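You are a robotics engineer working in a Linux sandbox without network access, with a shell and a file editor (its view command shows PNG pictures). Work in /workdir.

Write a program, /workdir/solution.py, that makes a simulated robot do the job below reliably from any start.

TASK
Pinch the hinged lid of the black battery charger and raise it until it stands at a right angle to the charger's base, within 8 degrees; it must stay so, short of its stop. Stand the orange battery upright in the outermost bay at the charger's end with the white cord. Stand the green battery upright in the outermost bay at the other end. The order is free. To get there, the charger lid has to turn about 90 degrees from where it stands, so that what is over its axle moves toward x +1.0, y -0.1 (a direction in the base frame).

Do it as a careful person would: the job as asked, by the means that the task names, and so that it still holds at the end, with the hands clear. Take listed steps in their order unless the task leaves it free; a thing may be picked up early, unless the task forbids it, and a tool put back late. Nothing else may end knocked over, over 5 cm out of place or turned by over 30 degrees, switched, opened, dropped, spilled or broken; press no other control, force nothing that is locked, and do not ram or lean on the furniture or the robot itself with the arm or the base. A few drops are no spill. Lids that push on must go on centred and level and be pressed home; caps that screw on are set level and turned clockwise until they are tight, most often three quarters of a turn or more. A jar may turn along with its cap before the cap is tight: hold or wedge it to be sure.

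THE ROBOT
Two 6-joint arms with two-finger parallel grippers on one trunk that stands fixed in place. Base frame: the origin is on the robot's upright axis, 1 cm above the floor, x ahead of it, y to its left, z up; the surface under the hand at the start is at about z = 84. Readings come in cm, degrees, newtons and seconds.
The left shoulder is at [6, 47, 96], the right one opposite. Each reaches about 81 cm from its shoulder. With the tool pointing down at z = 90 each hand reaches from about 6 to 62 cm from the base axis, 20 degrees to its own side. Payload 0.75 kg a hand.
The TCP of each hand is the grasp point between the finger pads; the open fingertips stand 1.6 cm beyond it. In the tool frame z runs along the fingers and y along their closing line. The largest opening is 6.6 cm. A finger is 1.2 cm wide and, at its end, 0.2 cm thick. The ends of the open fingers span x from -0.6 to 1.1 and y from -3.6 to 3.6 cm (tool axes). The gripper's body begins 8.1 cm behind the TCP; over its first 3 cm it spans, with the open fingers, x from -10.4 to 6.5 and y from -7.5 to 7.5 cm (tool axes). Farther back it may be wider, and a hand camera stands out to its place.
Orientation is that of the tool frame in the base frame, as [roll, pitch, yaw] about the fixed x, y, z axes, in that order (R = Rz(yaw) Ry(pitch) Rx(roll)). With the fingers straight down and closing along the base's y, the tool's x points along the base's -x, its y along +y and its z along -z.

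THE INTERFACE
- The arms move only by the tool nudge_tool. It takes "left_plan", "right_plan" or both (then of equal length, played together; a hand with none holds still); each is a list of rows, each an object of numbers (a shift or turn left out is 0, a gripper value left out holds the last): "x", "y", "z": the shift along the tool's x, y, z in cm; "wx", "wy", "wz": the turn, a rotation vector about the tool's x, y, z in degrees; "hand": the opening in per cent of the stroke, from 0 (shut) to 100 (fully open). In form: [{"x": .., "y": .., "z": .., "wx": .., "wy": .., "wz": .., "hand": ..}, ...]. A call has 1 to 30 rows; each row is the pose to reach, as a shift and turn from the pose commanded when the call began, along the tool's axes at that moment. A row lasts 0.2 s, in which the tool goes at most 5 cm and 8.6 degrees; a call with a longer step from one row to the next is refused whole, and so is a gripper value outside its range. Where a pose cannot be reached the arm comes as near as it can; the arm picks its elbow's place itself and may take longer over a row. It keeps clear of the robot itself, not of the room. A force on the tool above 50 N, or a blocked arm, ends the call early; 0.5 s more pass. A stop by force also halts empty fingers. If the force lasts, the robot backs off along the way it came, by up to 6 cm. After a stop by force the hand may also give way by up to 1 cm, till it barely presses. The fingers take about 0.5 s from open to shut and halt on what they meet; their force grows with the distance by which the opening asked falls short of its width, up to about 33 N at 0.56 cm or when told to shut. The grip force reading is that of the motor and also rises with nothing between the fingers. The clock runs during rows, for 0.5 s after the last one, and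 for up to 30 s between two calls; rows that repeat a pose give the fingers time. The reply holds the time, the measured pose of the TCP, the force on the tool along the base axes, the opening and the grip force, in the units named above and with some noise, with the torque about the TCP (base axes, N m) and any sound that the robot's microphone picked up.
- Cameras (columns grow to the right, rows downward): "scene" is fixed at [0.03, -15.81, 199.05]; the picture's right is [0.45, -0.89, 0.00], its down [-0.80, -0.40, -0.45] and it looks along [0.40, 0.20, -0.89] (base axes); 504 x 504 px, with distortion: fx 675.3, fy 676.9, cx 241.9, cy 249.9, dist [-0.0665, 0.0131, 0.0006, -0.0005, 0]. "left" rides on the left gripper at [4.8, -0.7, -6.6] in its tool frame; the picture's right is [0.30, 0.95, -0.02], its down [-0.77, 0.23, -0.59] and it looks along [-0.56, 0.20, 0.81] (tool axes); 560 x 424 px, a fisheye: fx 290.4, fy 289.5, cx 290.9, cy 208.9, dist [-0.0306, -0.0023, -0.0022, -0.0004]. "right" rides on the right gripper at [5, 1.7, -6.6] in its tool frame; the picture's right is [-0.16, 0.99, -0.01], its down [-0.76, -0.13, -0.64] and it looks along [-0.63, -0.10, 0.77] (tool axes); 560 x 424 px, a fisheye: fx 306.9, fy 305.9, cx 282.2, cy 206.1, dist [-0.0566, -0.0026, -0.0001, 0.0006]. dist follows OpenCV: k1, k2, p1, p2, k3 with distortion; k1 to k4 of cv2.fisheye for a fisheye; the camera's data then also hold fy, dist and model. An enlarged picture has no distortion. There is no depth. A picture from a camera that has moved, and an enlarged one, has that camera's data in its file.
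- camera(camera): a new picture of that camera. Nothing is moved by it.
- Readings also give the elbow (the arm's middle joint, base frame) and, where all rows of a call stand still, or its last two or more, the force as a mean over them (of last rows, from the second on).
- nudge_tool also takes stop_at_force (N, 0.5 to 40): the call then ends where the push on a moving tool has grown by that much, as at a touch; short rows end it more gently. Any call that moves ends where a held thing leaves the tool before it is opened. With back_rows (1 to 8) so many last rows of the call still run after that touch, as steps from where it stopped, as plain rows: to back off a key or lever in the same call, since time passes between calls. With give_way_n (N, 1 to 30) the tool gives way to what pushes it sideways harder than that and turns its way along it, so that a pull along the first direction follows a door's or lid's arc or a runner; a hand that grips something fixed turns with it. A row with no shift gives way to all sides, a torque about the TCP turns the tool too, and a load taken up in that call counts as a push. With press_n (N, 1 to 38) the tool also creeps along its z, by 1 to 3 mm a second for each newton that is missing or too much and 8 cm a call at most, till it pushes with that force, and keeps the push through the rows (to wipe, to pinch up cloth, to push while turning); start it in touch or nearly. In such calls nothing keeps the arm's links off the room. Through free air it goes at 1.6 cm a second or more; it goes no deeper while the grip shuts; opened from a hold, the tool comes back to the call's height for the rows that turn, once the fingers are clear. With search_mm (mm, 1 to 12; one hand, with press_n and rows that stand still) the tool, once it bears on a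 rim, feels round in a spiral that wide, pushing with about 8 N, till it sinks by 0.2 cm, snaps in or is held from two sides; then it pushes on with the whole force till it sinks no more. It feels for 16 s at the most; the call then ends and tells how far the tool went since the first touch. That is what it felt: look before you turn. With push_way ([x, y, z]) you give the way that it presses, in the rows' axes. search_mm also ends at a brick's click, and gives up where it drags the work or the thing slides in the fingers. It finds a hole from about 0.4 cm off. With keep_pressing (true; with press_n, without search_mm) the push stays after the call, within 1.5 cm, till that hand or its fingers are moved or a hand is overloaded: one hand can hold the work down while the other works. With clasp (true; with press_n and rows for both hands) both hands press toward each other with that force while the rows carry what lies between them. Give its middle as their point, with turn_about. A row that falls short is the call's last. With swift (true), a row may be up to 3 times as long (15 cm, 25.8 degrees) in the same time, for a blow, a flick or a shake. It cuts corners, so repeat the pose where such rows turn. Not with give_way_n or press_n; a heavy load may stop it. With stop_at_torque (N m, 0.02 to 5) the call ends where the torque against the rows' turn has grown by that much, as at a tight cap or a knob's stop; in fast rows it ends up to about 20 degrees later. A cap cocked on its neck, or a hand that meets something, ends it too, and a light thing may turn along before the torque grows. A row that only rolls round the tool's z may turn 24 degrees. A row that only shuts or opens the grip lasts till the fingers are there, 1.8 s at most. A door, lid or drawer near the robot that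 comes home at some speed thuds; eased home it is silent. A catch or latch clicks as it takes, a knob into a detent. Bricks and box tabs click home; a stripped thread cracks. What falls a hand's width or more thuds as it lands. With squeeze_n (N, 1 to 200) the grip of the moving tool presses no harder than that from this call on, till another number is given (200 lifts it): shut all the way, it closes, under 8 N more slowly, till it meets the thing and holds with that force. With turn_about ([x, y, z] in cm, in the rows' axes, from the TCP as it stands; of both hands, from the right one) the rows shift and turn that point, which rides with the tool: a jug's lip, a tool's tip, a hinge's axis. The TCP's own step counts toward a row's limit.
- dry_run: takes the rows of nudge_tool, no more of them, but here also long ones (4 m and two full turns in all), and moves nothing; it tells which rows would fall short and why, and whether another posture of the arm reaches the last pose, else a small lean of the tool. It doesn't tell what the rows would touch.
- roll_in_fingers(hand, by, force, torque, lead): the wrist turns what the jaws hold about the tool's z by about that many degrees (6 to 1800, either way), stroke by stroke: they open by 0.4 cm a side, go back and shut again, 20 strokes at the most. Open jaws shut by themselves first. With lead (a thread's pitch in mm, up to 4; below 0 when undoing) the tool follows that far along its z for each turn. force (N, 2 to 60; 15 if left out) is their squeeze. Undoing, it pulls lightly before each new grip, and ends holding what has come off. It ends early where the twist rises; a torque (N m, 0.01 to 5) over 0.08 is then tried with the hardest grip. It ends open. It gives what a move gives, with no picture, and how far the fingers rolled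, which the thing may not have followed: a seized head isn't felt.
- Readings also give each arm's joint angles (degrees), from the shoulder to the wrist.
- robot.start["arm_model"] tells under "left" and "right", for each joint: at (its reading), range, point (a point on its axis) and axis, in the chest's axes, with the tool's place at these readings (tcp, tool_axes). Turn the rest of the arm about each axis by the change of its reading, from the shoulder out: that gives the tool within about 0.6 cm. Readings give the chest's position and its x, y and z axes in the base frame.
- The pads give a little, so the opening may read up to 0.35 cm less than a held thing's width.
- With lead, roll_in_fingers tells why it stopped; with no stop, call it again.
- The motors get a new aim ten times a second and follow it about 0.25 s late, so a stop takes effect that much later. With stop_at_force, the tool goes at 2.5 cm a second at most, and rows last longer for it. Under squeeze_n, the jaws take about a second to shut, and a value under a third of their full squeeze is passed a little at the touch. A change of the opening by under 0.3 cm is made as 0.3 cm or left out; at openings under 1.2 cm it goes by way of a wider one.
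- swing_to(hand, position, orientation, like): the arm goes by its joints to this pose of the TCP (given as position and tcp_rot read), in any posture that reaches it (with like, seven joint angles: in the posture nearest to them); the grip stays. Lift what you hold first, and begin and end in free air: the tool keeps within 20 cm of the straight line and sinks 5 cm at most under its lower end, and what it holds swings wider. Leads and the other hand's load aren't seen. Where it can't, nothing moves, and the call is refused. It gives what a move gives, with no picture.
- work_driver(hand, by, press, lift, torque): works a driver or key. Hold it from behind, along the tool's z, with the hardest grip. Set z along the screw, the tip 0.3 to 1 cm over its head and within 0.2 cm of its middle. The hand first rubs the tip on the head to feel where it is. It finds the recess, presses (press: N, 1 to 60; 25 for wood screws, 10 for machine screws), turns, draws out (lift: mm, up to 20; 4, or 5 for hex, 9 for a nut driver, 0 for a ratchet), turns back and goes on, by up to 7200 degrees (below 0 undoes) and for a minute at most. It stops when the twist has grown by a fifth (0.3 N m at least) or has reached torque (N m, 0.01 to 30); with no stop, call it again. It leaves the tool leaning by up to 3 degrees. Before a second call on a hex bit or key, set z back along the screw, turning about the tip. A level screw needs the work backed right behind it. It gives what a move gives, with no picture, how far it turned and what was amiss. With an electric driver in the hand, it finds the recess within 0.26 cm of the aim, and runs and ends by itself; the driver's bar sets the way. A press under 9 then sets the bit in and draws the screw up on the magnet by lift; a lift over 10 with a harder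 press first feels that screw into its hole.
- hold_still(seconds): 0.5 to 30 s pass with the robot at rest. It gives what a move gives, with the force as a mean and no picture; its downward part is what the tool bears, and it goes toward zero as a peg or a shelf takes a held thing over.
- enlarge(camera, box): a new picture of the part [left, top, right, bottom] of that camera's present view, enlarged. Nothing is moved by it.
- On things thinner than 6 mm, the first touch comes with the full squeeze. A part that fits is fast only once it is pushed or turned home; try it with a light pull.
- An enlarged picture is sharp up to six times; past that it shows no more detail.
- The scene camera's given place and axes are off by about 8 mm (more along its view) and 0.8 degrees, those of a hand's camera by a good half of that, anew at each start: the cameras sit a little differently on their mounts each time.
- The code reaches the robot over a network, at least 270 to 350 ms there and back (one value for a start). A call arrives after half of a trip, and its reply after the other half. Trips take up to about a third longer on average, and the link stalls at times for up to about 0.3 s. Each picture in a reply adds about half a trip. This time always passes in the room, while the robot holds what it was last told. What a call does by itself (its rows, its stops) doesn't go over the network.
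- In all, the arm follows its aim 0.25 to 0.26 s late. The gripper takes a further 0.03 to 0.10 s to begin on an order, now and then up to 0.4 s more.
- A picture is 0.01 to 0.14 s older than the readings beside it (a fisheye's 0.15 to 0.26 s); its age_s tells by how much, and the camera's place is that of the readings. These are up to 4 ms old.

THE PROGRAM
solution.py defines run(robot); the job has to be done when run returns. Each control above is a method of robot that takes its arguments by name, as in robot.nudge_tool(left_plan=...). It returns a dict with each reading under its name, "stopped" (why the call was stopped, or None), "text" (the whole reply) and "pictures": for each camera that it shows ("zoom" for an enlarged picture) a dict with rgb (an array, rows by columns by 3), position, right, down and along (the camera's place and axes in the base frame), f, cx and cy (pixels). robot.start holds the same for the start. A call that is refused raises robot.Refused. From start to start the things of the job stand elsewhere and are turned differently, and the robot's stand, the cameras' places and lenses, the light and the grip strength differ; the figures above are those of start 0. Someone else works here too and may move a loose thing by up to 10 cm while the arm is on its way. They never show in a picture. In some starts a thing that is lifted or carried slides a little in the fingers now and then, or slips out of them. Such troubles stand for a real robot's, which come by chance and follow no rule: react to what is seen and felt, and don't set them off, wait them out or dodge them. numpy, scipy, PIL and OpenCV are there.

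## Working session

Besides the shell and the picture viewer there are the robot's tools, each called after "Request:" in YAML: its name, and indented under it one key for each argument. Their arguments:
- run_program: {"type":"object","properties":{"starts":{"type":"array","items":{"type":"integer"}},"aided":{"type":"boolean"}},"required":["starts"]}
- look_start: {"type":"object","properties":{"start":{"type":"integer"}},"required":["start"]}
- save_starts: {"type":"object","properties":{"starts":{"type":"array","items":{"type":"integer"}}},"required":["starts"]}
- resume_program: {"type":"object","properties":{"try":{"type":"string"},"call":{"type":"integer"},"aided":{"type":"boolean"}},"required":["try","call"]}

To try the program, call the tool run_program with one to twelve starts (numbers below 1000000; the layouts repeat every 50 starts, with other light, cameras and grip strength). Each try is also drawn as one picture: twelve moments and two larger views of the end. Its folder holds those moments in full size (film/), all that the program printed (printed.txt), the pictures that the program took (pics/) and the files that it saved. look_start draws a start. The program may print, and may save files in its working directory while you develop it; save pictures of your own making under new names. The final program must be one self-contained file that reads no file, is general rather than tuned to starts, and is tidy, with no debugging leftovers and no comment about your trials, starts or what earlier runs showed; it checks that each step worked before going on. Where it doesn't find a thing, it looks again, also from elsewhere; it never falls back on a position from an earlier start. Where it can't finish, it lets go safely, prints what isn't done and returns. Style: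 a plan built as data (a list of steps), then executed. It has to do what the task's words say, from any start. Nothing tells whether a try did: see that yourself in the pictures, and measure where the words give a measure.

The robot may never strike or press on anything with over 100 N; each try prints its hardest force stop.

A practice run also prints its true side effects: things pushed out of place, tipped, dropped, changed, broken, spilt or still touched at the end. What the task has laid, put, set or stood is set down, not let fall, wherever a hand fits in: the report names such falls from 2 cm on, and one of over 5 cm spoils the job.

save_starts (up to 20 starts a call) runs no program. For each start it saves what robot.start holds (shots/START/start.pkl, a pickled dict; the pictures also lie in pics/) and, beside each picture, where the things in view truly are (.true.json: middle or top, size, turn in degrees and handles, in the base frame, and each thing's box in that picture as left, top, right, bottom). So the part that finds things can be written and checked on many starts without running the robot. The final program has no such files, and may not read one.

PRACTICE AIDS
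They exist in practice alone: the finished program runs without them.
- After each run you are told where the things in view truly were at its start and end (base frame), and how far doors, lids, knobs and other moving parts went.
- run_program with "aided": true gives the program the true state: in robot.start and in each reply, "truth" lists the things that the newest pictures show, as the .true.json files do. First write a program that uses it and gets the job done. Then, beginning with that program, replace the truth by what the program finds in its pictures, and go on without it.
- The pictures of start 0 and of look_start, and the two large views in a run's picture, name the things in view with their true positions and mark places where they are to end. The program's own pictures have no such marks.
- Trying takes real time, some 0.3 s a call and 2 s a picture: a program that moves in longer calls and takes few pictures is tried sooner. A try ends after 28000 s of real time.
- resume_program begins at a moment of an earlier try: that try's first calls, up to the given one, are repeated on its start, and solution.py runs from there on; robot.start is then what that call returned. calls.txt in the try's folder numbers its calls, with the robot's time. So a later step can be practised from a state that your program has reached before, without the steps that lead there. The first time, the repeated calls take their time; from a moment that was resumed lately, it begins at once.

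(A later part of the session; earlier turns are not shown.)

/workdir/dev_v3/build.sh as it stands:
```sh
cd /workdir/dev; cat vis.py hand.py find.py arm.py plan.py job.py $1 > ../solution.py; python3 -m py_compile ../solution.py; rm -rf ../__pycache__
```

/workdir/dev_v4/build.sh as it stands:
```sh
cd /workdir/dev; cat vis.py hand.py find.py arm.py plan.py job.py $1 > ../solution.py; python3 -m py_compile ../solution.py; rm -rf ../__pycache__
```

```bash
cd /workdir && sed -n 1080,1600p solution.py
```

```text
        point, bearing = (battery @ GRIP_POINT)[:3, 3], heading(battery[:3, 2])
        for put_cost, arm, grip, aside in self.steep:
            yaw = outward(arm, battery) + aside
            stages = (1.5, bearing, 90), (4, bearing, 50), (4, yaw, 50), (5.3, yaw, 0)
            poses = [frame(point + rise * EZ, turn(way * EZ) @ turn(tilt * EY)) @ inv(GRIP_POINT)
                     for rise, way, tilt in stages]
            tools = [pose @ grip for pose in [battery] + poses]
            cost = put_cost + strain(arm, tools)
            cost += self.crowding(arm, 3.0, through(tools, 9, 30)) if cost < 3 else 3
            yield cost, arm, grip, poses, outward(arm, self.bay) + aside

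    def relaying(self, battery):
        """The best way to lay a lying battery elsewhere, so that it can be turned upright there."""
        sides = [(attitude(0, pitch) @ turn(spin * EZ), 2 * RADIUS)
                 for pitch, spin in product((55, 70, 90, 110, 125), (0, 180))]
        ends = [(attitude(lean, 90) @ turn(spin * EZ), LENGTH)
                for lean, spin in product((-35, -20, 0, 20, 35), (90, -90))]
        grips = []
        for arm, (axes, width) in product(self.arms, sides + ends):
            grip = lying_grip(axes, LENGTH / 2)
            cost = self.grip_cost(arm, width + 1.6, battery @ grip) + width / 30
            grips.append((cost, arm, grip, width))
        places = [lying(apply(self.charger, (-13, y, RADIUS)), bearing)
                  for y, bearing in product((-18, -10, 10, 18), range(0, 360, 30))]
        places = [(cheapest(self.uprightings(place))[0], place) for place in places]
        lifted, options = raised(battery, HOVER), []
        for (cost, arm, grip, width), (place_cost, place) in product(
                sorted(grips, key=lambda option: option[0])[:4], places):
            cost += strain(arm, [lifted @ grip, place @ grip]) + norm((place - lifted)[:, 3]) / 100
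            options.append((cost + 2 * place_cost, arm, grip, width, place))
        cost, arm, grip, width, place = cheapest(options)
        way = [pose @ grip for pose in self.route(lifted, place)]
        return Transfer(cost, arm, grip, width, way, False)

    def best(self, options):
        return cheapest((cost + self.handicap[arm], arm, *rest) for cost, arm, *rest in options)

    def plan(self, battery):
        if stands(battery):
            direct = self.best(self.liftings(battery))
            return cheapest([self.to_bay(*direct), self.passing(battery)])
        direct = self.best(self.uprightings(battery))
        return self.to_bay(*direct) if direct[0] < 0.8 else self.relaying(battery)


# ---------------------------------------------------------------- the job

OVERLOOK, SIDE_VIEW = (-23, 20, 28), (-12, 24, 22)

# A held battery over a bay: its foot's height over the deck, the shift by which it would miss
# the bay's mouth on its way down, that way, and its tilt.
Aim = namedtuple("Aim", "height miss down tilt")


class Job:
    """What is known of the things, and the skills that handle them.

    The charger's pose anchors all other poses: a hand learns where it is by looking at it.
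    """

    def __init__(self, robot):
        readings = dict(robot.start)
        self.arms = [Arm(robot, name, readings) for name in ("left", "right")]
        self.scene = SceneCamera(robot)
        self.troubles = (Trouble, robot.Refused)
        self.charger, self.cord_side, self.lid = None, None, 0.0
        self.batteries, self.seats, self.least_tint = {}, {}, {}
        self.tries = {colour: Counter() for colour in TINT_LIMITS}

    def other(self, arm):
        return self.arms[arm is self.arms[0]]

    def bay(self, colour):
        side = self.cord_side if colour == "orange" else -self.cord_side
        return self.charger @ frame((0, side * BAYS[-1], BAY_FLOOR))

    def battery_points(self, without=None):
        return np.vstack([np.zeros((0, 3))] + [apply(pose, battery_wire())
                         for colour, pose in self.batteries.items() if colour != without])

    def obstacles(self, colour):
        """The base; the posts and lid; the plug and what lies behind; the other battery."""
        case = np.vstack([wire(charger_shape(self.lid).solids),
                          apply(lid_turn(self.lid), [*lid_shape().rows[::4, :3], *CONTACTS])])
        behind = np.vstack([grid((1, 7, 0), (7, 13, 4.5), 1.5) * [1, self.cord_side, 1],
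                            grid((7, -36, 0), (7, 36, 8), 2)])
        parts = case[case[:, 2] <= DECK], case[case[:, 2] > DECK], behind
        return [apply(self.charger, part) for part in parts] + [self.battery_points(colour)]

    # ------------------------------------------------------------ seeing

    def overlook(self, arm, charger, target=MIDDLE, eye=OVERLOOK):
        mirror = np.array([1, arm.side, 1])
        arm.move(charger @ arm.facing(mirror * eye, mirror * target), 4.0)

    def find_charger(self):
        for arm in self.arms:
            arm.is_at(arm.read_pose)
        self.park()
        for camera in (self.scene, *self.arms):
            if camera is not self.scene:
                self.overlook(camera, frame((np.mean(AREA_X), 0, ROUGH_TABLE)))
            best = FAIR_SUPPORT
            for guess in charger_candidates(camera.look(), charger_shape(self.lid))[:6]:
                picture = camera.look(apply(guess, MIDDLE), 14)
                pose, support = fit_charger(picture, guess, self.lid, NEAR)
                if support > best:
                    best, self.charger = support, levelled(picture, pose)
                if best > SURE_SUPPORT:
                    break
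            if best > FAIR_SUPPORT:
                return
        raise Trouble("the charger is not in view")

    def locate(self, arm, spread, battery=None):
        """A picture of the charger, with a battery near it, and the charger's pose as seen."""
        if battery is None:
            picture = arm.look(apply(self.charger, (0, 0, 4 + self.lid / 45)), 10)
        else:
            ends = apply(self.charger, (-1, 0, 2)), apply(battery, 1.5 * EZ)
            picture = arm.look(np.mean(ends, axis=0), 6 + norm(ends[1] - ends[0]) / 2)
        other = self.other(arm)
        picture.block(other.solids(other.gap), other.pose, 0.25)
        hands = picture.blockers
        for pose in self.batteries.values():
            picture.block([BATTERY], pose, 0.1)
        lid = self.lid if battery is None else None
        seen, support = fit_charger(picture, self.charger, lid, spread)
        if support <= FAIR_SUPPORT:
            raise Trouble("the charger is not where it was")
        picture.blockers = hands
        return picture, seen

    def sight(self, arm, spread, battery=None):
        """Looks at the charger to learn where the hand truly is."""
        picture, seen = self.locate(arm, spread, battery)
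        tool = self.charger @ inv(seen) @ arm.pose
        if norm((tool - arm.read_pose)[:, 3]) > 6:
            raise Trouble("the charger has moved")
        arm.is_at(tool)
        picture.pose = arm.pose @ arm.mount
        return picture

    def track(self, arm):
        """Looks with a hand that has kept still, to learn how far the charger has slid."""
        _, seen = self.locate(arm, NEAR)
        slide = apply(seen - self.charger, MIDDLE) * [1, 1, 0]
        self.charger = frame(self.charger[:3, 3] + slide, turn(heading(seen[:3, 0]) * EZ))
        if norm(slide) > 2.5:
            raise Trouble("the charger has moved")

    def view_charger(self, eye=OVERLOOK):
        """Pictures of the charger from both hands."""
        for arm in self.arms:
            self.overlook(arm, self.charger, eye=eye)
            arm.calibrate()
        pictures = [self.sight(arm, ROUGH) for arm in self.arms]
        self.anchor(pictures)
        return pictures

    def anchor(self, pictures):
        """Moves the charger's and the hands' poses together, to agree with the arms' readings."""
        left, right = self.arms
        yaw = (heading((left.read_pose - right.read_pose)[:, 3])
               - heading((left.pose - right.pose)[:, 3]))
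        motion = (frame(-(left.offset + right.offset) / 2)
                  @ about((left.pose + right.pose)[:3, 3] / 2, turn(yaw * EZ)))
        self.charger = motion @ self.charger
        for arm, picture in zip(self.arms, pictures):
            arm.is_at(motion @ arm.pose)
            picture.pose = motion @ picture.pose

    def find_cord(self, pictures):
        """Tells at which end the white cord crosses the charger's case."""
        def leftward(views):
            return sum(arm.side * cord_cover(view, self.charger, arm.side)
                       for arm, view in zip(self.arms, views))

        evidence = leftward(pictures)
        if abs(evidence) < 0.07:
            evidence += leftward(self.view_charger(SIDE_VIEW))
        self.cord_side = 1 if evidence > 0 else -1

    def survey(self):
        """Finds the charger, the angle of its lid, and which batteries stand in its bays."""
        pictures = None
        if self.charger is not None:
            with suppress(Trouble):
                pictures = self.view_charger()
        if pictures is None:
            self.find_charger()
            pictures = self.view_charger()
        for _ in range(3):
            expected, self.lid = self.lid, lid_angle(pictures, self.charger)
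            if abs(self.lid - expected) < 2.5:
                break
            pictures = [self.sight(arm, NEAR) for arm in self.arms]
        if self.cord_side is None:
            self.find_cord(pictures)
        for picture in pictures:
            picture.block(charger_shape(self.lid).solids, self.charger, 0.03)
        for colour in TINT_LIMITS:
            self.least_tint[colour] = least_tint(pictures, self.charger, colour)
        fits = [Fit(battery_shape(), pictures, self.charger @ frame((0, y, BAY_FLOOR)),
                    (0.1, 0.1, 0.5, 3, 3, 0), EZ).search(30, 4, 0.1) for y in BAYS]
        self.seats = {colour: pose for pose, support in sorted(fits, key=lambda fit: fit[1])
                      for colour in TINT_LIMITS
                      if support > 0.43 and self.has_colour(pictures, pose, colour)}
        self.batteries.update({colour: at_rest(pose) for colour, pose in self.seats.items()})

    def has_colour(self, pictures, battery, colour):
        return any(sleeve_tint(picture, battery, colour) > self.least_tint[colour]
                   for picture in pictures)

    def lookouts(self, side):
        """Brings the cameras in turn to where they see the table, and yields their views."""
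        arms = sorted(self.arms, key=lambda arm: -arm.side * side)
        for targets, aside in (((MIDDLE, (-15, 13, 0)), 13), (((0, 22, 0), (-15, 28, 0)), 32)):
            for arm, target in product(arms, targets):
                self.overlook(arm, self.charger, target)
                yield arm, arm.look()
            self.park()
            for arm in arms:
                middle = apply(self.charger, (-7, aside * arm.side, 0))
                yield self.scene, self.scene.look(middle, 20)

    def find_battery(self, colour):
        """Looks where the battery was last seen, and then all over the table."""
        if colour in self.seats:
            return True
        last = [self.batteries.pop(colour)] if colour in self.batteries else []
        best, least = 0.0, self.least_tint[colour]
        for camera, view in self.lookouts(((last + [self.bay(colour)])[0] - self.charger)[1, 3]):
            guesses = [(None, pose) for pose in last
                       if view.shows(apply(inv(view.pose) @ pose, [EZ]))[0]]
            for _, guess in distinct(guesses + battery_guesses(view, colour, self.charger), 3, 180):
                picture = camera.look(apply(guess, SLEEVE / 2 * EZ), 5)
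                for score, pose in batteries_in(picture, colour, self.charger, least):
                    if score > best:
                        best, self.batteries[colour] = score, pose
                if best > 0.68:
                    return True
        return best > 0

    def fit_battery(self, colour, pictures, spreads):
        """The battery's pose in close pictures; a wider search has to fit clearly better."""
        best, needed = None, 0.38
        for spread in spreads:
            pose, support = Fit(battery_shape(), pictures, self.batteries[colour], spread,
                                GRIP_HEIGHT * EZ).search(200, 10, 0.1)
            if support > needed and self.has_colour(pictures, pose, colour):
                best, needed = pose, support + 0.05
        if best is None:
            raise Trouble(f"the {colour} battery is not where it was")
        return best

    # ------------------------------------------------------------ the lid

    def lid_is_upright(self):
        return abs(self.lid - 90) < 4

    def raise_lid(self):
        """One hand steadies the light charger while the other pinches the lid and swings it up."""
        for colour in TINT_LIMITS:
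            self.find_battery(colour)
        batteries = apply(inv(self.charger), self.battery_points())
        lifter, lift, holder, hold = choose_lid_grips(
            self.arms, self.charger, self.cord_side, batteries)
        self.overlook(lifter, self.charger)
        self.sight(lifter, ROUGH)

        def steadying(back):
            return self.charger @ steadying_pose(holder, *hold, back)

        clear = holder.facing((raised(steadying(8), 6) @ holder.mount)[:3, 3],
                              apply(self.charger, 2 * MIDDLE))
        holder.move(clear)
        self.sight(holder, ROUGH)
        holder.grip(0, 20)
        holder.move(steadying(3), 1.5)
        self.sight(holder, NEAR)
        holder.move(raised(steadying(0), 0.4), 0.8)
        holder.settle(raised(steadying(0), 0.4), 0.2)
        holder.move(steadying(0), 0.5, learn=0)
        press = 2.0 * (0.55 * unit((holder.shoulder - self.charger[:3, 3]) * [1, 1, 0]) - EZ)
        holder.push(press)
        self.track(lifter)
        self.swing_lid(lifter, lift)
        holder.push(-press)
        holder.move(steadying(3), 1.0)
        holder.move(clear)
        holder.grip(Arm.STROKE)

    def swing_lid(self, arm, angles):
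        """Pinches the handle and, if it is between the fingers, leads it round the hinge."""
        def pinching(lid, back=0):
            return self.charger @ backed(pinch_pose(arm, *angles, lid), back)

        arm.move(pinching(self.lid, 6), gap=4.5)
        self.sight(arm, ROUGH)
        arm.move(pinching(self.lid, 2.5), 1.5, gap=2.2)
        self.sight(arm, FINE)
        arm.move(pinching(self.lid), 0.8)
        arm.settle(pinching(self.lid))
        arm.grip(0, 6)
        if 0.3 < arm.gap < 0.9:
            lead = 1.5 if abs(90 - self.lid) > 15 else 4.5  # A lid that fell short is a stiff one.
            goal = 90 + lead * np.sign(90 - self.lid)
            arc = np.linspace(self.lid, goal, int(abs(goal - self.lid) / 2.5) + 2)[1:]
            for part in np.array_split(arc, len(arc) // 10 + 1):
                arm.follow([pinching(lid) for lid in part], learn=0.4)
                self.lid = part[-1]
        arm.grip(2.0)
        arm.lag = Arm.LAG.copy()
        arm.move(pinching(self.lid, 3), 0.6)
        arm.move(pinching(self.lid, 9), gap=Arm.STROKE)
        self.overlook(arm, self.charger)

    # ------------------------------------------------------------ the batteries

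    def is_placed(self, colour):
        return colour in self.seats and norm((self.seats[colour] - self.bay(colour))[:, 3]) < 0.5

    def place(self, colour):
        """Stands the battery in its bay, or else puts it where the next attempt can take it up."""
        if abs(self.lid - 90) > 12:
            raise Trouble("the lid is in the way")
        if not self.find_battery(colour):
            raise Trouble(f"the {colour} battery is not in view")
        battery, tries = self.batteries[colour], self.tries[colour]
        cord = apply(self.charger, cord_points(self.cord_side))
        transfer = TransferPlanner(self.arms, tries, self.charger, self.bay(colour),
                                   self.obstacles(colour), cord).plan(battery)
        arm, watcher = transfer.arm, self.other(transfer.arm)
        tries[arm] += 1
        if not (transfer.to_bay or stands(battery)):
            tries.clear()
        watcher.move(watcher.home, 4.0)
        self.pick(arm, colour, transfer)
        arm.carry(transfer.way)
        if transfer.to_bay:
            self.approach(arm, colour)
            self.insert(arm, colour)
        arm.release()

    def pick(self, arm, colour, transfer):
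        """Nears the battery in stages, with a look at each, and grips it."""
        upright = stands(self.batteries[colour])
        opening, tilt = (4.0, 3) if upright else (transfer.width + 1.7, 6)
        arm.move(raised(backed(self.batteries[colour] @ transfer.grip, 7), 4 if upright else 12))
        for back, step, spread in ((7, 3.0, 1.2), (3, 1.5, 0.5), (0, 0.8, 0.25)):
            battery = self.batteries[colour]
            arm.move(backed(battery @ transfer.grip, back), step, gap=opening if back < 7 else None)
            picture = arm.look(apply(battery, LENGTH / 2 * EZ), 4 + 2.5 * spread)
            picture.block(base_shape().solids, self.charger, -spread)
            spreads = np.outer([1, 2], [spread] * 3 + [tilt, tilt, 0])
            seen = at_rest(self.fit_battery(colour, [picture], spreads))
            error = frame(apply(battery - seen, GRIP_HEIGHT * EZ))
            if norm(error[:3, 3]) > 3:
                raise Trouble(f"the {colour} battery has moved")
            arm.is_at(error @ arm.pose)
            self.batteries[colour] = error @ seen
        arm.settle(self.batteries[colour] @ transfer.grip, tries=4 if upright else 2)
        arm.grip(0, 30)
        if abs(arm.gap + 0.1 - transfer.width) > 0.4:
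            raise Trouble(f"the fingers missed the {colour} battery")
        arm.held, arm.trail = inv(transfer.grip), [arm.read_pose]

    def approach(self, arm, colour):
        """Brings the held battery over the deck, and the other hand to watch it from the side."""
        bay, watcher = self.bay(colour), self.other(arm)
        post = bay @ watcher.facing(np.array([-9, 20 * watcher.side, 12]), 3 * EZ)
        watcher.move(raised(backed(post, 5), 5), 4.0)
        self.measure(arm, colour, ROUGH)
        self.hover(arm, bay @ frame((-2, 0, 0)))
        watcher.move(post)
        self.measure(arm, colour, NEAR)

    def measure(self, arm, colour, spread):
        """Finds from both hands' cameras how the held battery hangs over the charger."""
        self.batteries[colour] = arm.pose @ arm.held
        pictures = [self.sight(arm, min(spread, NEAR), arm.pose @ arm.held),
                    self.sight(self.other(arm), spread, arm.pose @ arm.held)]
        for picture in pictures:
            picture.block(base_shape().solids, self.charger, 0.03)
        self.batteries[colour] = arm.pose @ arm.held
        self.batteries[colour] = self.fit_battery(
            colour, pictures, ((0.3, 0.3, 0.3, 5, 5, 0), (0.6, 0.6, 1.2, 14, 14, 0)))
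        arm.held = inv(arm.pose) @ self.batteries[colour]
        pictures[1].blockers = []
        foot = sleeve_tint(pictures[1], self.batteries[colour], colour, up_to=0.7)
        if spread != FINE and foot < self.least_tint[colour]:
            raise Trouble(f"the two cameras disagree on the {colour} battery")

    def aim(self, arm, bay):
        foot = (arm.pose @ arm.held)[:3, 3]
        down, way = arm.way_down(foot), apply(bay, (DECK - BAY_FLOOR) * EZ) - foot
        return Aim(-way[2], way + way[2] * down, down, angle((arm.pose @ arm.held)[:3, 2], EZ))

    def hover(self, arm, bay):
        """Brings the held battery upright over a place on the deck, rising first if it is low."""
        if self.aim(arm, bay).height < 0.6:
            arm.move(raised(arm.pose, HOVER - self.aim(arm, bay).height), 0.5)
        for _ in range(5):
            if self.aim(arm, bay).height < 0.6:
                arm.push(0.4 * EZ)
        battery, aim = arm.pose @ arm.held, self.aim(arm, bay)
        upright = about(battery[:3, 3], turn_onto(battery[:3, 2], EZ))
        goal = frame(aim.miss + (aim.height - 1.0) * aim.down) @ upright @ arm.pose
        if angle(goal[:3, 2], -EZ) > 78:
            raise Trouble("the battery has turned in the fingers")
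        arm.move(goal, 1.0)

    def creep(self, arm, bay, level):
        """Centres the held battery by small steps and sinks it to a level, or until it lands."""
        idle, lowest = 0.0, np.inf
        for _ in range(60):
            height, miss, down, _ = self.aim(arm, bay)
            centred = norm(miss) < 0.04 + 0.2 * max(height - max(level, 0.3), 0) or height < -0.2
            if height < lowest - 0.1:
                idle, lowest = 0.0, height
            if centred and height < level or idle > 0.75:
                return
            sink = 0.15 if centred or height < 0.08 else 0.0
            idle += sink * (height < 0.2)
            sideways = 0 if norm(miss) < 0.025 else np.clip(0.7 * norm(miss), 0.04, 0.15)
            arm.push(sideways * unit(miss) + sink * down)

    def align(self, arm, colour):
        """Brings the battery's foot just over the bay's mouth, as the cameras see it."""
        bay = self.bay(colour)
        for _ in range(4):
            aim = self.aim(arm, bay)
            if aim.height < 0.15 or norm(aim.miss) > 0.8 or aim.tilt > 2.5:
                self.hover(arm, bay)
            self.creep(arm, bay, 0.7)
            self.measure(arm, colour, FINE)
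            aim = self.aim(arm, bay)
            if norm(aim.miss) < (0.07 if aim.height > -0.2 else 0.3):
                return

    def insert(self, arm, colour):
        """Lowers the held battery to its bay's floor, aligning it anew if it lands on the rim."""
        bay = self.bay(colour)
        for _ in range(5):
            self.align(arm, colour)
            self.creep(arm, bay, -0.35)
            for _ in range(4):
                self.measure(arm, colour, FINE)
                aim = self.aim(arm, bay)
                if aim.height > -0.2 or norm(aim.miss) > 0.5:
                    break
                depth = min(DECK - BAY_FLOOR, apply(inv(arm.held), FINGERTIP)[:, 2].min() - 0.1)
                if aim.height + depth < 0.6:
                    return
                arm.move(raised(arm.pose, -depth - aim.height), 0.4, learn=0)
        raise Trouble(f"the {colour} battery does not go into its bay")

    # ------------------------------------------------------------ getting clear

    def take_back(self, arm):
        """Sets a held battery down where it was taken up, unless its foot is in a bay."""
        x, y, z = (inv(self.charger) @ arm.pose @ arm.held)[:3, 3]
        if abs(x) < 0.6 and abs(y) < 4.2 and z < DECK - 0.6:
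            return
        origin, *way = map(arm.as_true, arm.trail)
        sunk = self.charger[2, 3] - apply(origin @ arm.held, battery_wire())[:, 2].min()
        arm.carry([raised(arm.pose, HOVER), *way[::-1], raised(origin, max(sunk, 0))])

    def let_go(self):
        """Sets down what is held and takes both hands clear, the higher one first."""
        for arm in sorted(self.arms, key=lambda arm: -arm.pose[2, 3]):
            with suppress(*self.troubles):
                if arm.held is not None and arm.gap > 1.0:
                    self.take_back(arm)
            with suppress(*self.troubles):
                if arm.pose[2, 3] < ROUGH_TABLE + 19:
                    arm.release()
        with suppress(*self.troubles):
            self.park()

    def park(self):
        for arm in self.arms:
            arm.swing_home()
            arm.calibrate()


Step = namedtuple("Step", "goal action check arguments attempts")

PLAN = [
    Step("raise the lid to a right angle", Job.raise_lid, Job.lid_is_upright, (), 4),
    Step("stand the orange battery in the outer bay at the cord's end",
         Job.place, Job.is_placed, ("orange",), 8),
    Step("stand the green battery in the outer bay at the other end",
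         Job.place, Job.is_placed, ("green",), 8),
]
FAILED_SURVEYS = 3


def run(robot):
    """Looks, takes the first step of the plan that is still open, and looks again."""
    job, attempts, open_steps = Job(robot), Counter(), PLAN
    while attempts[None] < FAILED_SURVEYS:
        step = None
        try:
            job.survey()
            open_steps = [step for step in PLAN if not step.check(job, *step.arguments)]
            step = next((step for step in open_steps if attempts[step] < step.attempts), None)
            if step is None:
                break
            step.action(job, *step.arguments)
        except job.troubles as trouble:
            print("Trouble:", trouble)
            job.let_go()
        attempts[step] += 1
    job.let_go()
    for step in open_steps:
        print("Not done:", step.goal)
```

```bash
cd /workdir && grep -v "fit#" runs/022_start1623/trace.txt | cut -c1-160 | sed -n 20,90p; cat runs/022_start1623/printed.txt | head -20
```

```text
  cand 0.80 orange [ -4.65 -11.91  -0.07] [0. 0. 1.] tint 0.92
  cand 0.63 orange [ -5.86 -12.35   0.89] [0.97 0.26 0.  ] tint 0.90
FOUND t 108.3 orange [ -4.65 -11.91  -0.07] [0. 0. 1.]
PLAN right cost 2.18 1.44 False [ 0.39  0.31 -0.87] [-12.   -7.   -0.2] [-0.  0.  1.]
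PICKED right 1.22 [39. 27. 98. -5. 26.  2.] [ 0.36 -0.09 -0.34]
  sight left [-0.26 -0.27 -0.24] [-0.5 -1.5  0.4]
  sight right [-0.37  0.07 -0.38] [-1.2 -1.4  2.9]
SURVEY t 148.8 [50.79 -5.62 84.91] yaw -6.2 lid 89.3 cord -1 [0.54 0.18]
  cand 0.79 orange [-12.16  -6.86  -0.13] [0. 0. 1.] tint 0.88
FOUND t 157.2 orange [-12.16  -6.86  -0.13] [0. 0. 1.]
PLAN left cost 1.97 1.44 True [ 0.24 -0.68 -0.69] [-6.3 -3.6  4.2] [ 0. -0.  1.]
PICKED left 1.22 [-59.  53.  60. -21.  25.  28.] [ 0.11  0.01 -0.07]
  sight left [ 0.02 -0.21  0.09] [ 0.3 -1.6  0.5]
  sight right [ 0.45 -0.2   0.33] [ 0.8 -2.4  2.5]
 MEASURE t 195.1 orange h 1.61 miss [63.38 -6.17] mm tilt 1.5 held [-0.1   0.03  0.47] [-0.7   0.   -0.71] 1.22
  sight left [ 0.1  -0.2   0.06] [-0.  -1.6  0.6]
  sight right [ 0.74 -0.21  0.2 ] [ 0.8 -1.6  3. ]
 MEASURE t 205.1 orange h 1.03 miss [21.14 -2.72] mm tilt 1.3 held [-0.14  0.03  0.46] [-0.72  0.01 -0.7 ] 1.22
  creep 0.7 18 -0.4,0.3,8.0 -0.6,0.6,8.4 -0.6,0.4,8.6 -0.7,0.4,8.5 -0.5,0.2,6.6 -0.5,0.2,6.6 0.7,-1.1,0.5 0.6,-0.9,0.3 0.5,-0.8,0.4 0.4,-0.8,0.4 0.3,-0.7,0.6 -0
  sight left [ 0.19 -0.33  0.08] [-0.4 -1.5  0.1]
  sight right [ 0.97 -0.4   0.22] [ 0.5 -1.7  2.4]
 MEASURE t 234.9 orange h -0.78 miss [ 0.53 -0.1 ] mm tilt 0.8 held [-0.15  0.03  0.44] [-0.71  0.01 -0.7 ] 1.22
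  creep -0.35 0 
  sight left [ 0.2  -0.33  0.07] [-0.5 -1.5  0.1]
  sight right [ 0.98 -0.4   0.23] [ 0.5 -1.6  2.3]
 MEASURE t 234.9 orange h -0.79 miss [ 0.58 -0.14] mm tilt 0.6 held [-0.16  0.03  0.44] [-0.71  0.01 -0.7 ] 1.22
  sight left [ 0.24 -0.39  0.07] [-0.7 -1.2 -0.3]
  sight right [ 1.11 -0.47  0.26] [ 0.2 -1.5  2. ]
TROUBLE t 243.0 the orange battery is not where it was
  sight left [-0.2  -0.43  0.05] [-0.9 -1.4 -0.4]
  sight right [ 0.17  0.   -0.18] [-1.6 -1.7  1.9]
SURVEY t 269.2 [50.78 -5.59 84.98] yaw -6.8 lid 89.3 orange[-0.05 -3.58  1.11] [-0.01  0.01  1.  ] cord -1 [0.53 0.18]
  cand 0.75 green [-9.89 13.37 -0.06] [0. 0. 1.] tint 0.48
FOUND t 276.5 green [-9.89 13.37 -0.06] [0. 0. 1.]
PLAN left cost 1.52 1.44 True [ 0.27 -0.55 -0.79] [-6.3  3.6  4.2] [0. 0. 1.]
PICKED left 1.22 [-41.  33.  91. -34.  26.  50.] [ 0.1  0.1 -0. ]
  sight left [ 0.05 -0.38  0.12] [ 0.3 -1.4  0.4]
  sight right [ 0.6  -0.12  0.39] [ 0.1 -2.1  2.8]
 MEASURE t 311.7 green h 1.17 miss [64.48 -4.21] mm tilt 1.2 held [0.19 0.03 0.58] [-0.6  -0.01 -0.8 ] 1.22
  sight left [ 0.12 -0.34  0.13] [-0.  -1.5  0.5]
  sight right [ 0.7  -0.2   0.27] [ 0.4 -1.6  3.2]
 MEASURE t 321.2 green h 0.96 miss [18.94 -2.69] mm tilt 1.3 held [0.13 0.03 0.67] [-0.61 -0.   -0.79] 1.22
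  creep 0.7 20 0.0,-0.1,8.5 -1.0,-0.8,7.5 -1.0,-0.7,7.4 -1.0,-0.7,7.0 -1.3,-0.3,7.1 -0.6,0.3,7.2 -0.6,0.3,7.2 -0.4,0.4,7.2 -0.3,0.5,7.2 -0.2,1.3,7.5 -0.2,1.4,7.
  sight left [ 0.11 -0.32  0.18] [-0.1 -1.4  0.4]
  sight right [ 0.7  -0.21  0.28] [ 0.5 -1.5  3.1]
 MEASURE t 352.6 green h 0.49 miss [ 0.19 -0.14] mm tilt 0.6 held [0.15 0.03 0.68] [-0.62 -0.   -0.79] 1.22
  creep -0.35 27 -0.8,-0.5,5.5 -0.8,-0.5,5.5 -0.8,-0.5,5.5 -0.8,-0.5,5.5 -0.9,-0.5,5.5 -0.9,-0.5,5.5 0.2,0.2,5.5 -0.1,0.8,5.9 -0.2,1.0,4.4 -0.2,1.0,4.4 0.7,-0.3
  sight left [ 0.13 -0.32  0.19] [-0.1 -1.4  0.5]
  sight right [ 0.7  -0.22  0.28] [ 0.4 -1.6  3.1]
 MEASURE t 389.3 green h -0.37 miss [-0.56 -0.04] mm tilt 0.0 held [0.13 0.03 0.68] [-0.61 -0.   -0.79] 1.22
  sight left [ 0.1  -0.34  0.15] [-0.  -1.1  0.4]
  sight right [ 0.7  -0.24  0.29] [ 0.4 -1.6  3.1]
 MEASURE t 394.7 green h -1.80 miss [-1.46  0.95] mm tilt 0.5 held [0.15 0.04 0.66] [-0.61  0.   -0.79] 1.22
  sight left [-0.04 -0.19  0.22] [-0.7 -1.4  0. ]
  sight right [-0.    0.06 -0.05] [-1.4 -1.5  2.5]
SURVEY t 409.3 [50.81 -5.53 84.89] yaw -6.8 lid 89.3 orange[-0.05 -3.59  1.12] [-0.01  0.01  1.  ] green[0.02 3.66 1.13] [-0.01  0.    1.  ] cord -1 [0.53 0.18]
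Trouble: the orange battery is not where it was
lid 89.3 wall 676
```

```bash
cd /workdir && tail -c 200 dev/find.py | cat -A | tail -4; printf '\n' >> dev/find.py; sh dev/build.sh; python3 -m pyflakes solution.py 2>/dev/null; python3 -m pycodestyle --max-line-length=100 solution.py 2>/dev/null | head; grep -n -B3 "^# -----" solution.py | grep -v "^--" | cut -c1-90; grep -n "open(\|imwrite\|pickle\|truth\|print(" solution.py; cp -r dev dev_v5; md5sum solution.py
```

```text
     agreement = overlap(picture, patch, pose)$
        if support > 0.42 and agreement > 0.6 and sleeve_tint(picture, pose, colour) > least:$
            yield (support + agreement) / 2, at_rest(pose)$
15-from scipy.spatial import ConvexHull
16-from scipy.spatial.transform import Rotation
17-
18:# ---------------------------------------------------------------- geometry
69-    return frame(point - matrix @ point, matrix)
70-
71-
72:# ---------------------------------------------------------------- shapes
272-    return [Solid(points) for points in fingers + body]
273-
274-
275:# ---------------------------------------------------------------- pictures
373-    return offsets[best] + step * np.clip(refine, -0.5, 0.5), peaks[at]
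374-
375-
376:# ---------------------------------------------------------------- fitting shapes to p
484-        return shifted(self.pose, change, self.pivot), support
485-
486-
487:# ---------------------------------------------------------------- finding things
663-            yield (support + agreement) / 2, at_rest(pose)
664-
665-
666:# ---------------------------------------------------------------- arms
901-    return Picture(robot.enlarge(camera=camera, box=box)["pictures"]["zoom"])
902-
903-
904:# ---------------------------------------------------------------- choosing grips
1123-        return self.to_bay(*direct) if direct[0] < 0.8 else self.relaying(battery)
1124-
1125-
1126:# ---------------------------------------------------------------- the job
1593:            print("Trouble:", trouble)
1598:        print("Not done:", step.goal)
21a7b41fb40ea9e461de12ca11772c4b  solution.py
```

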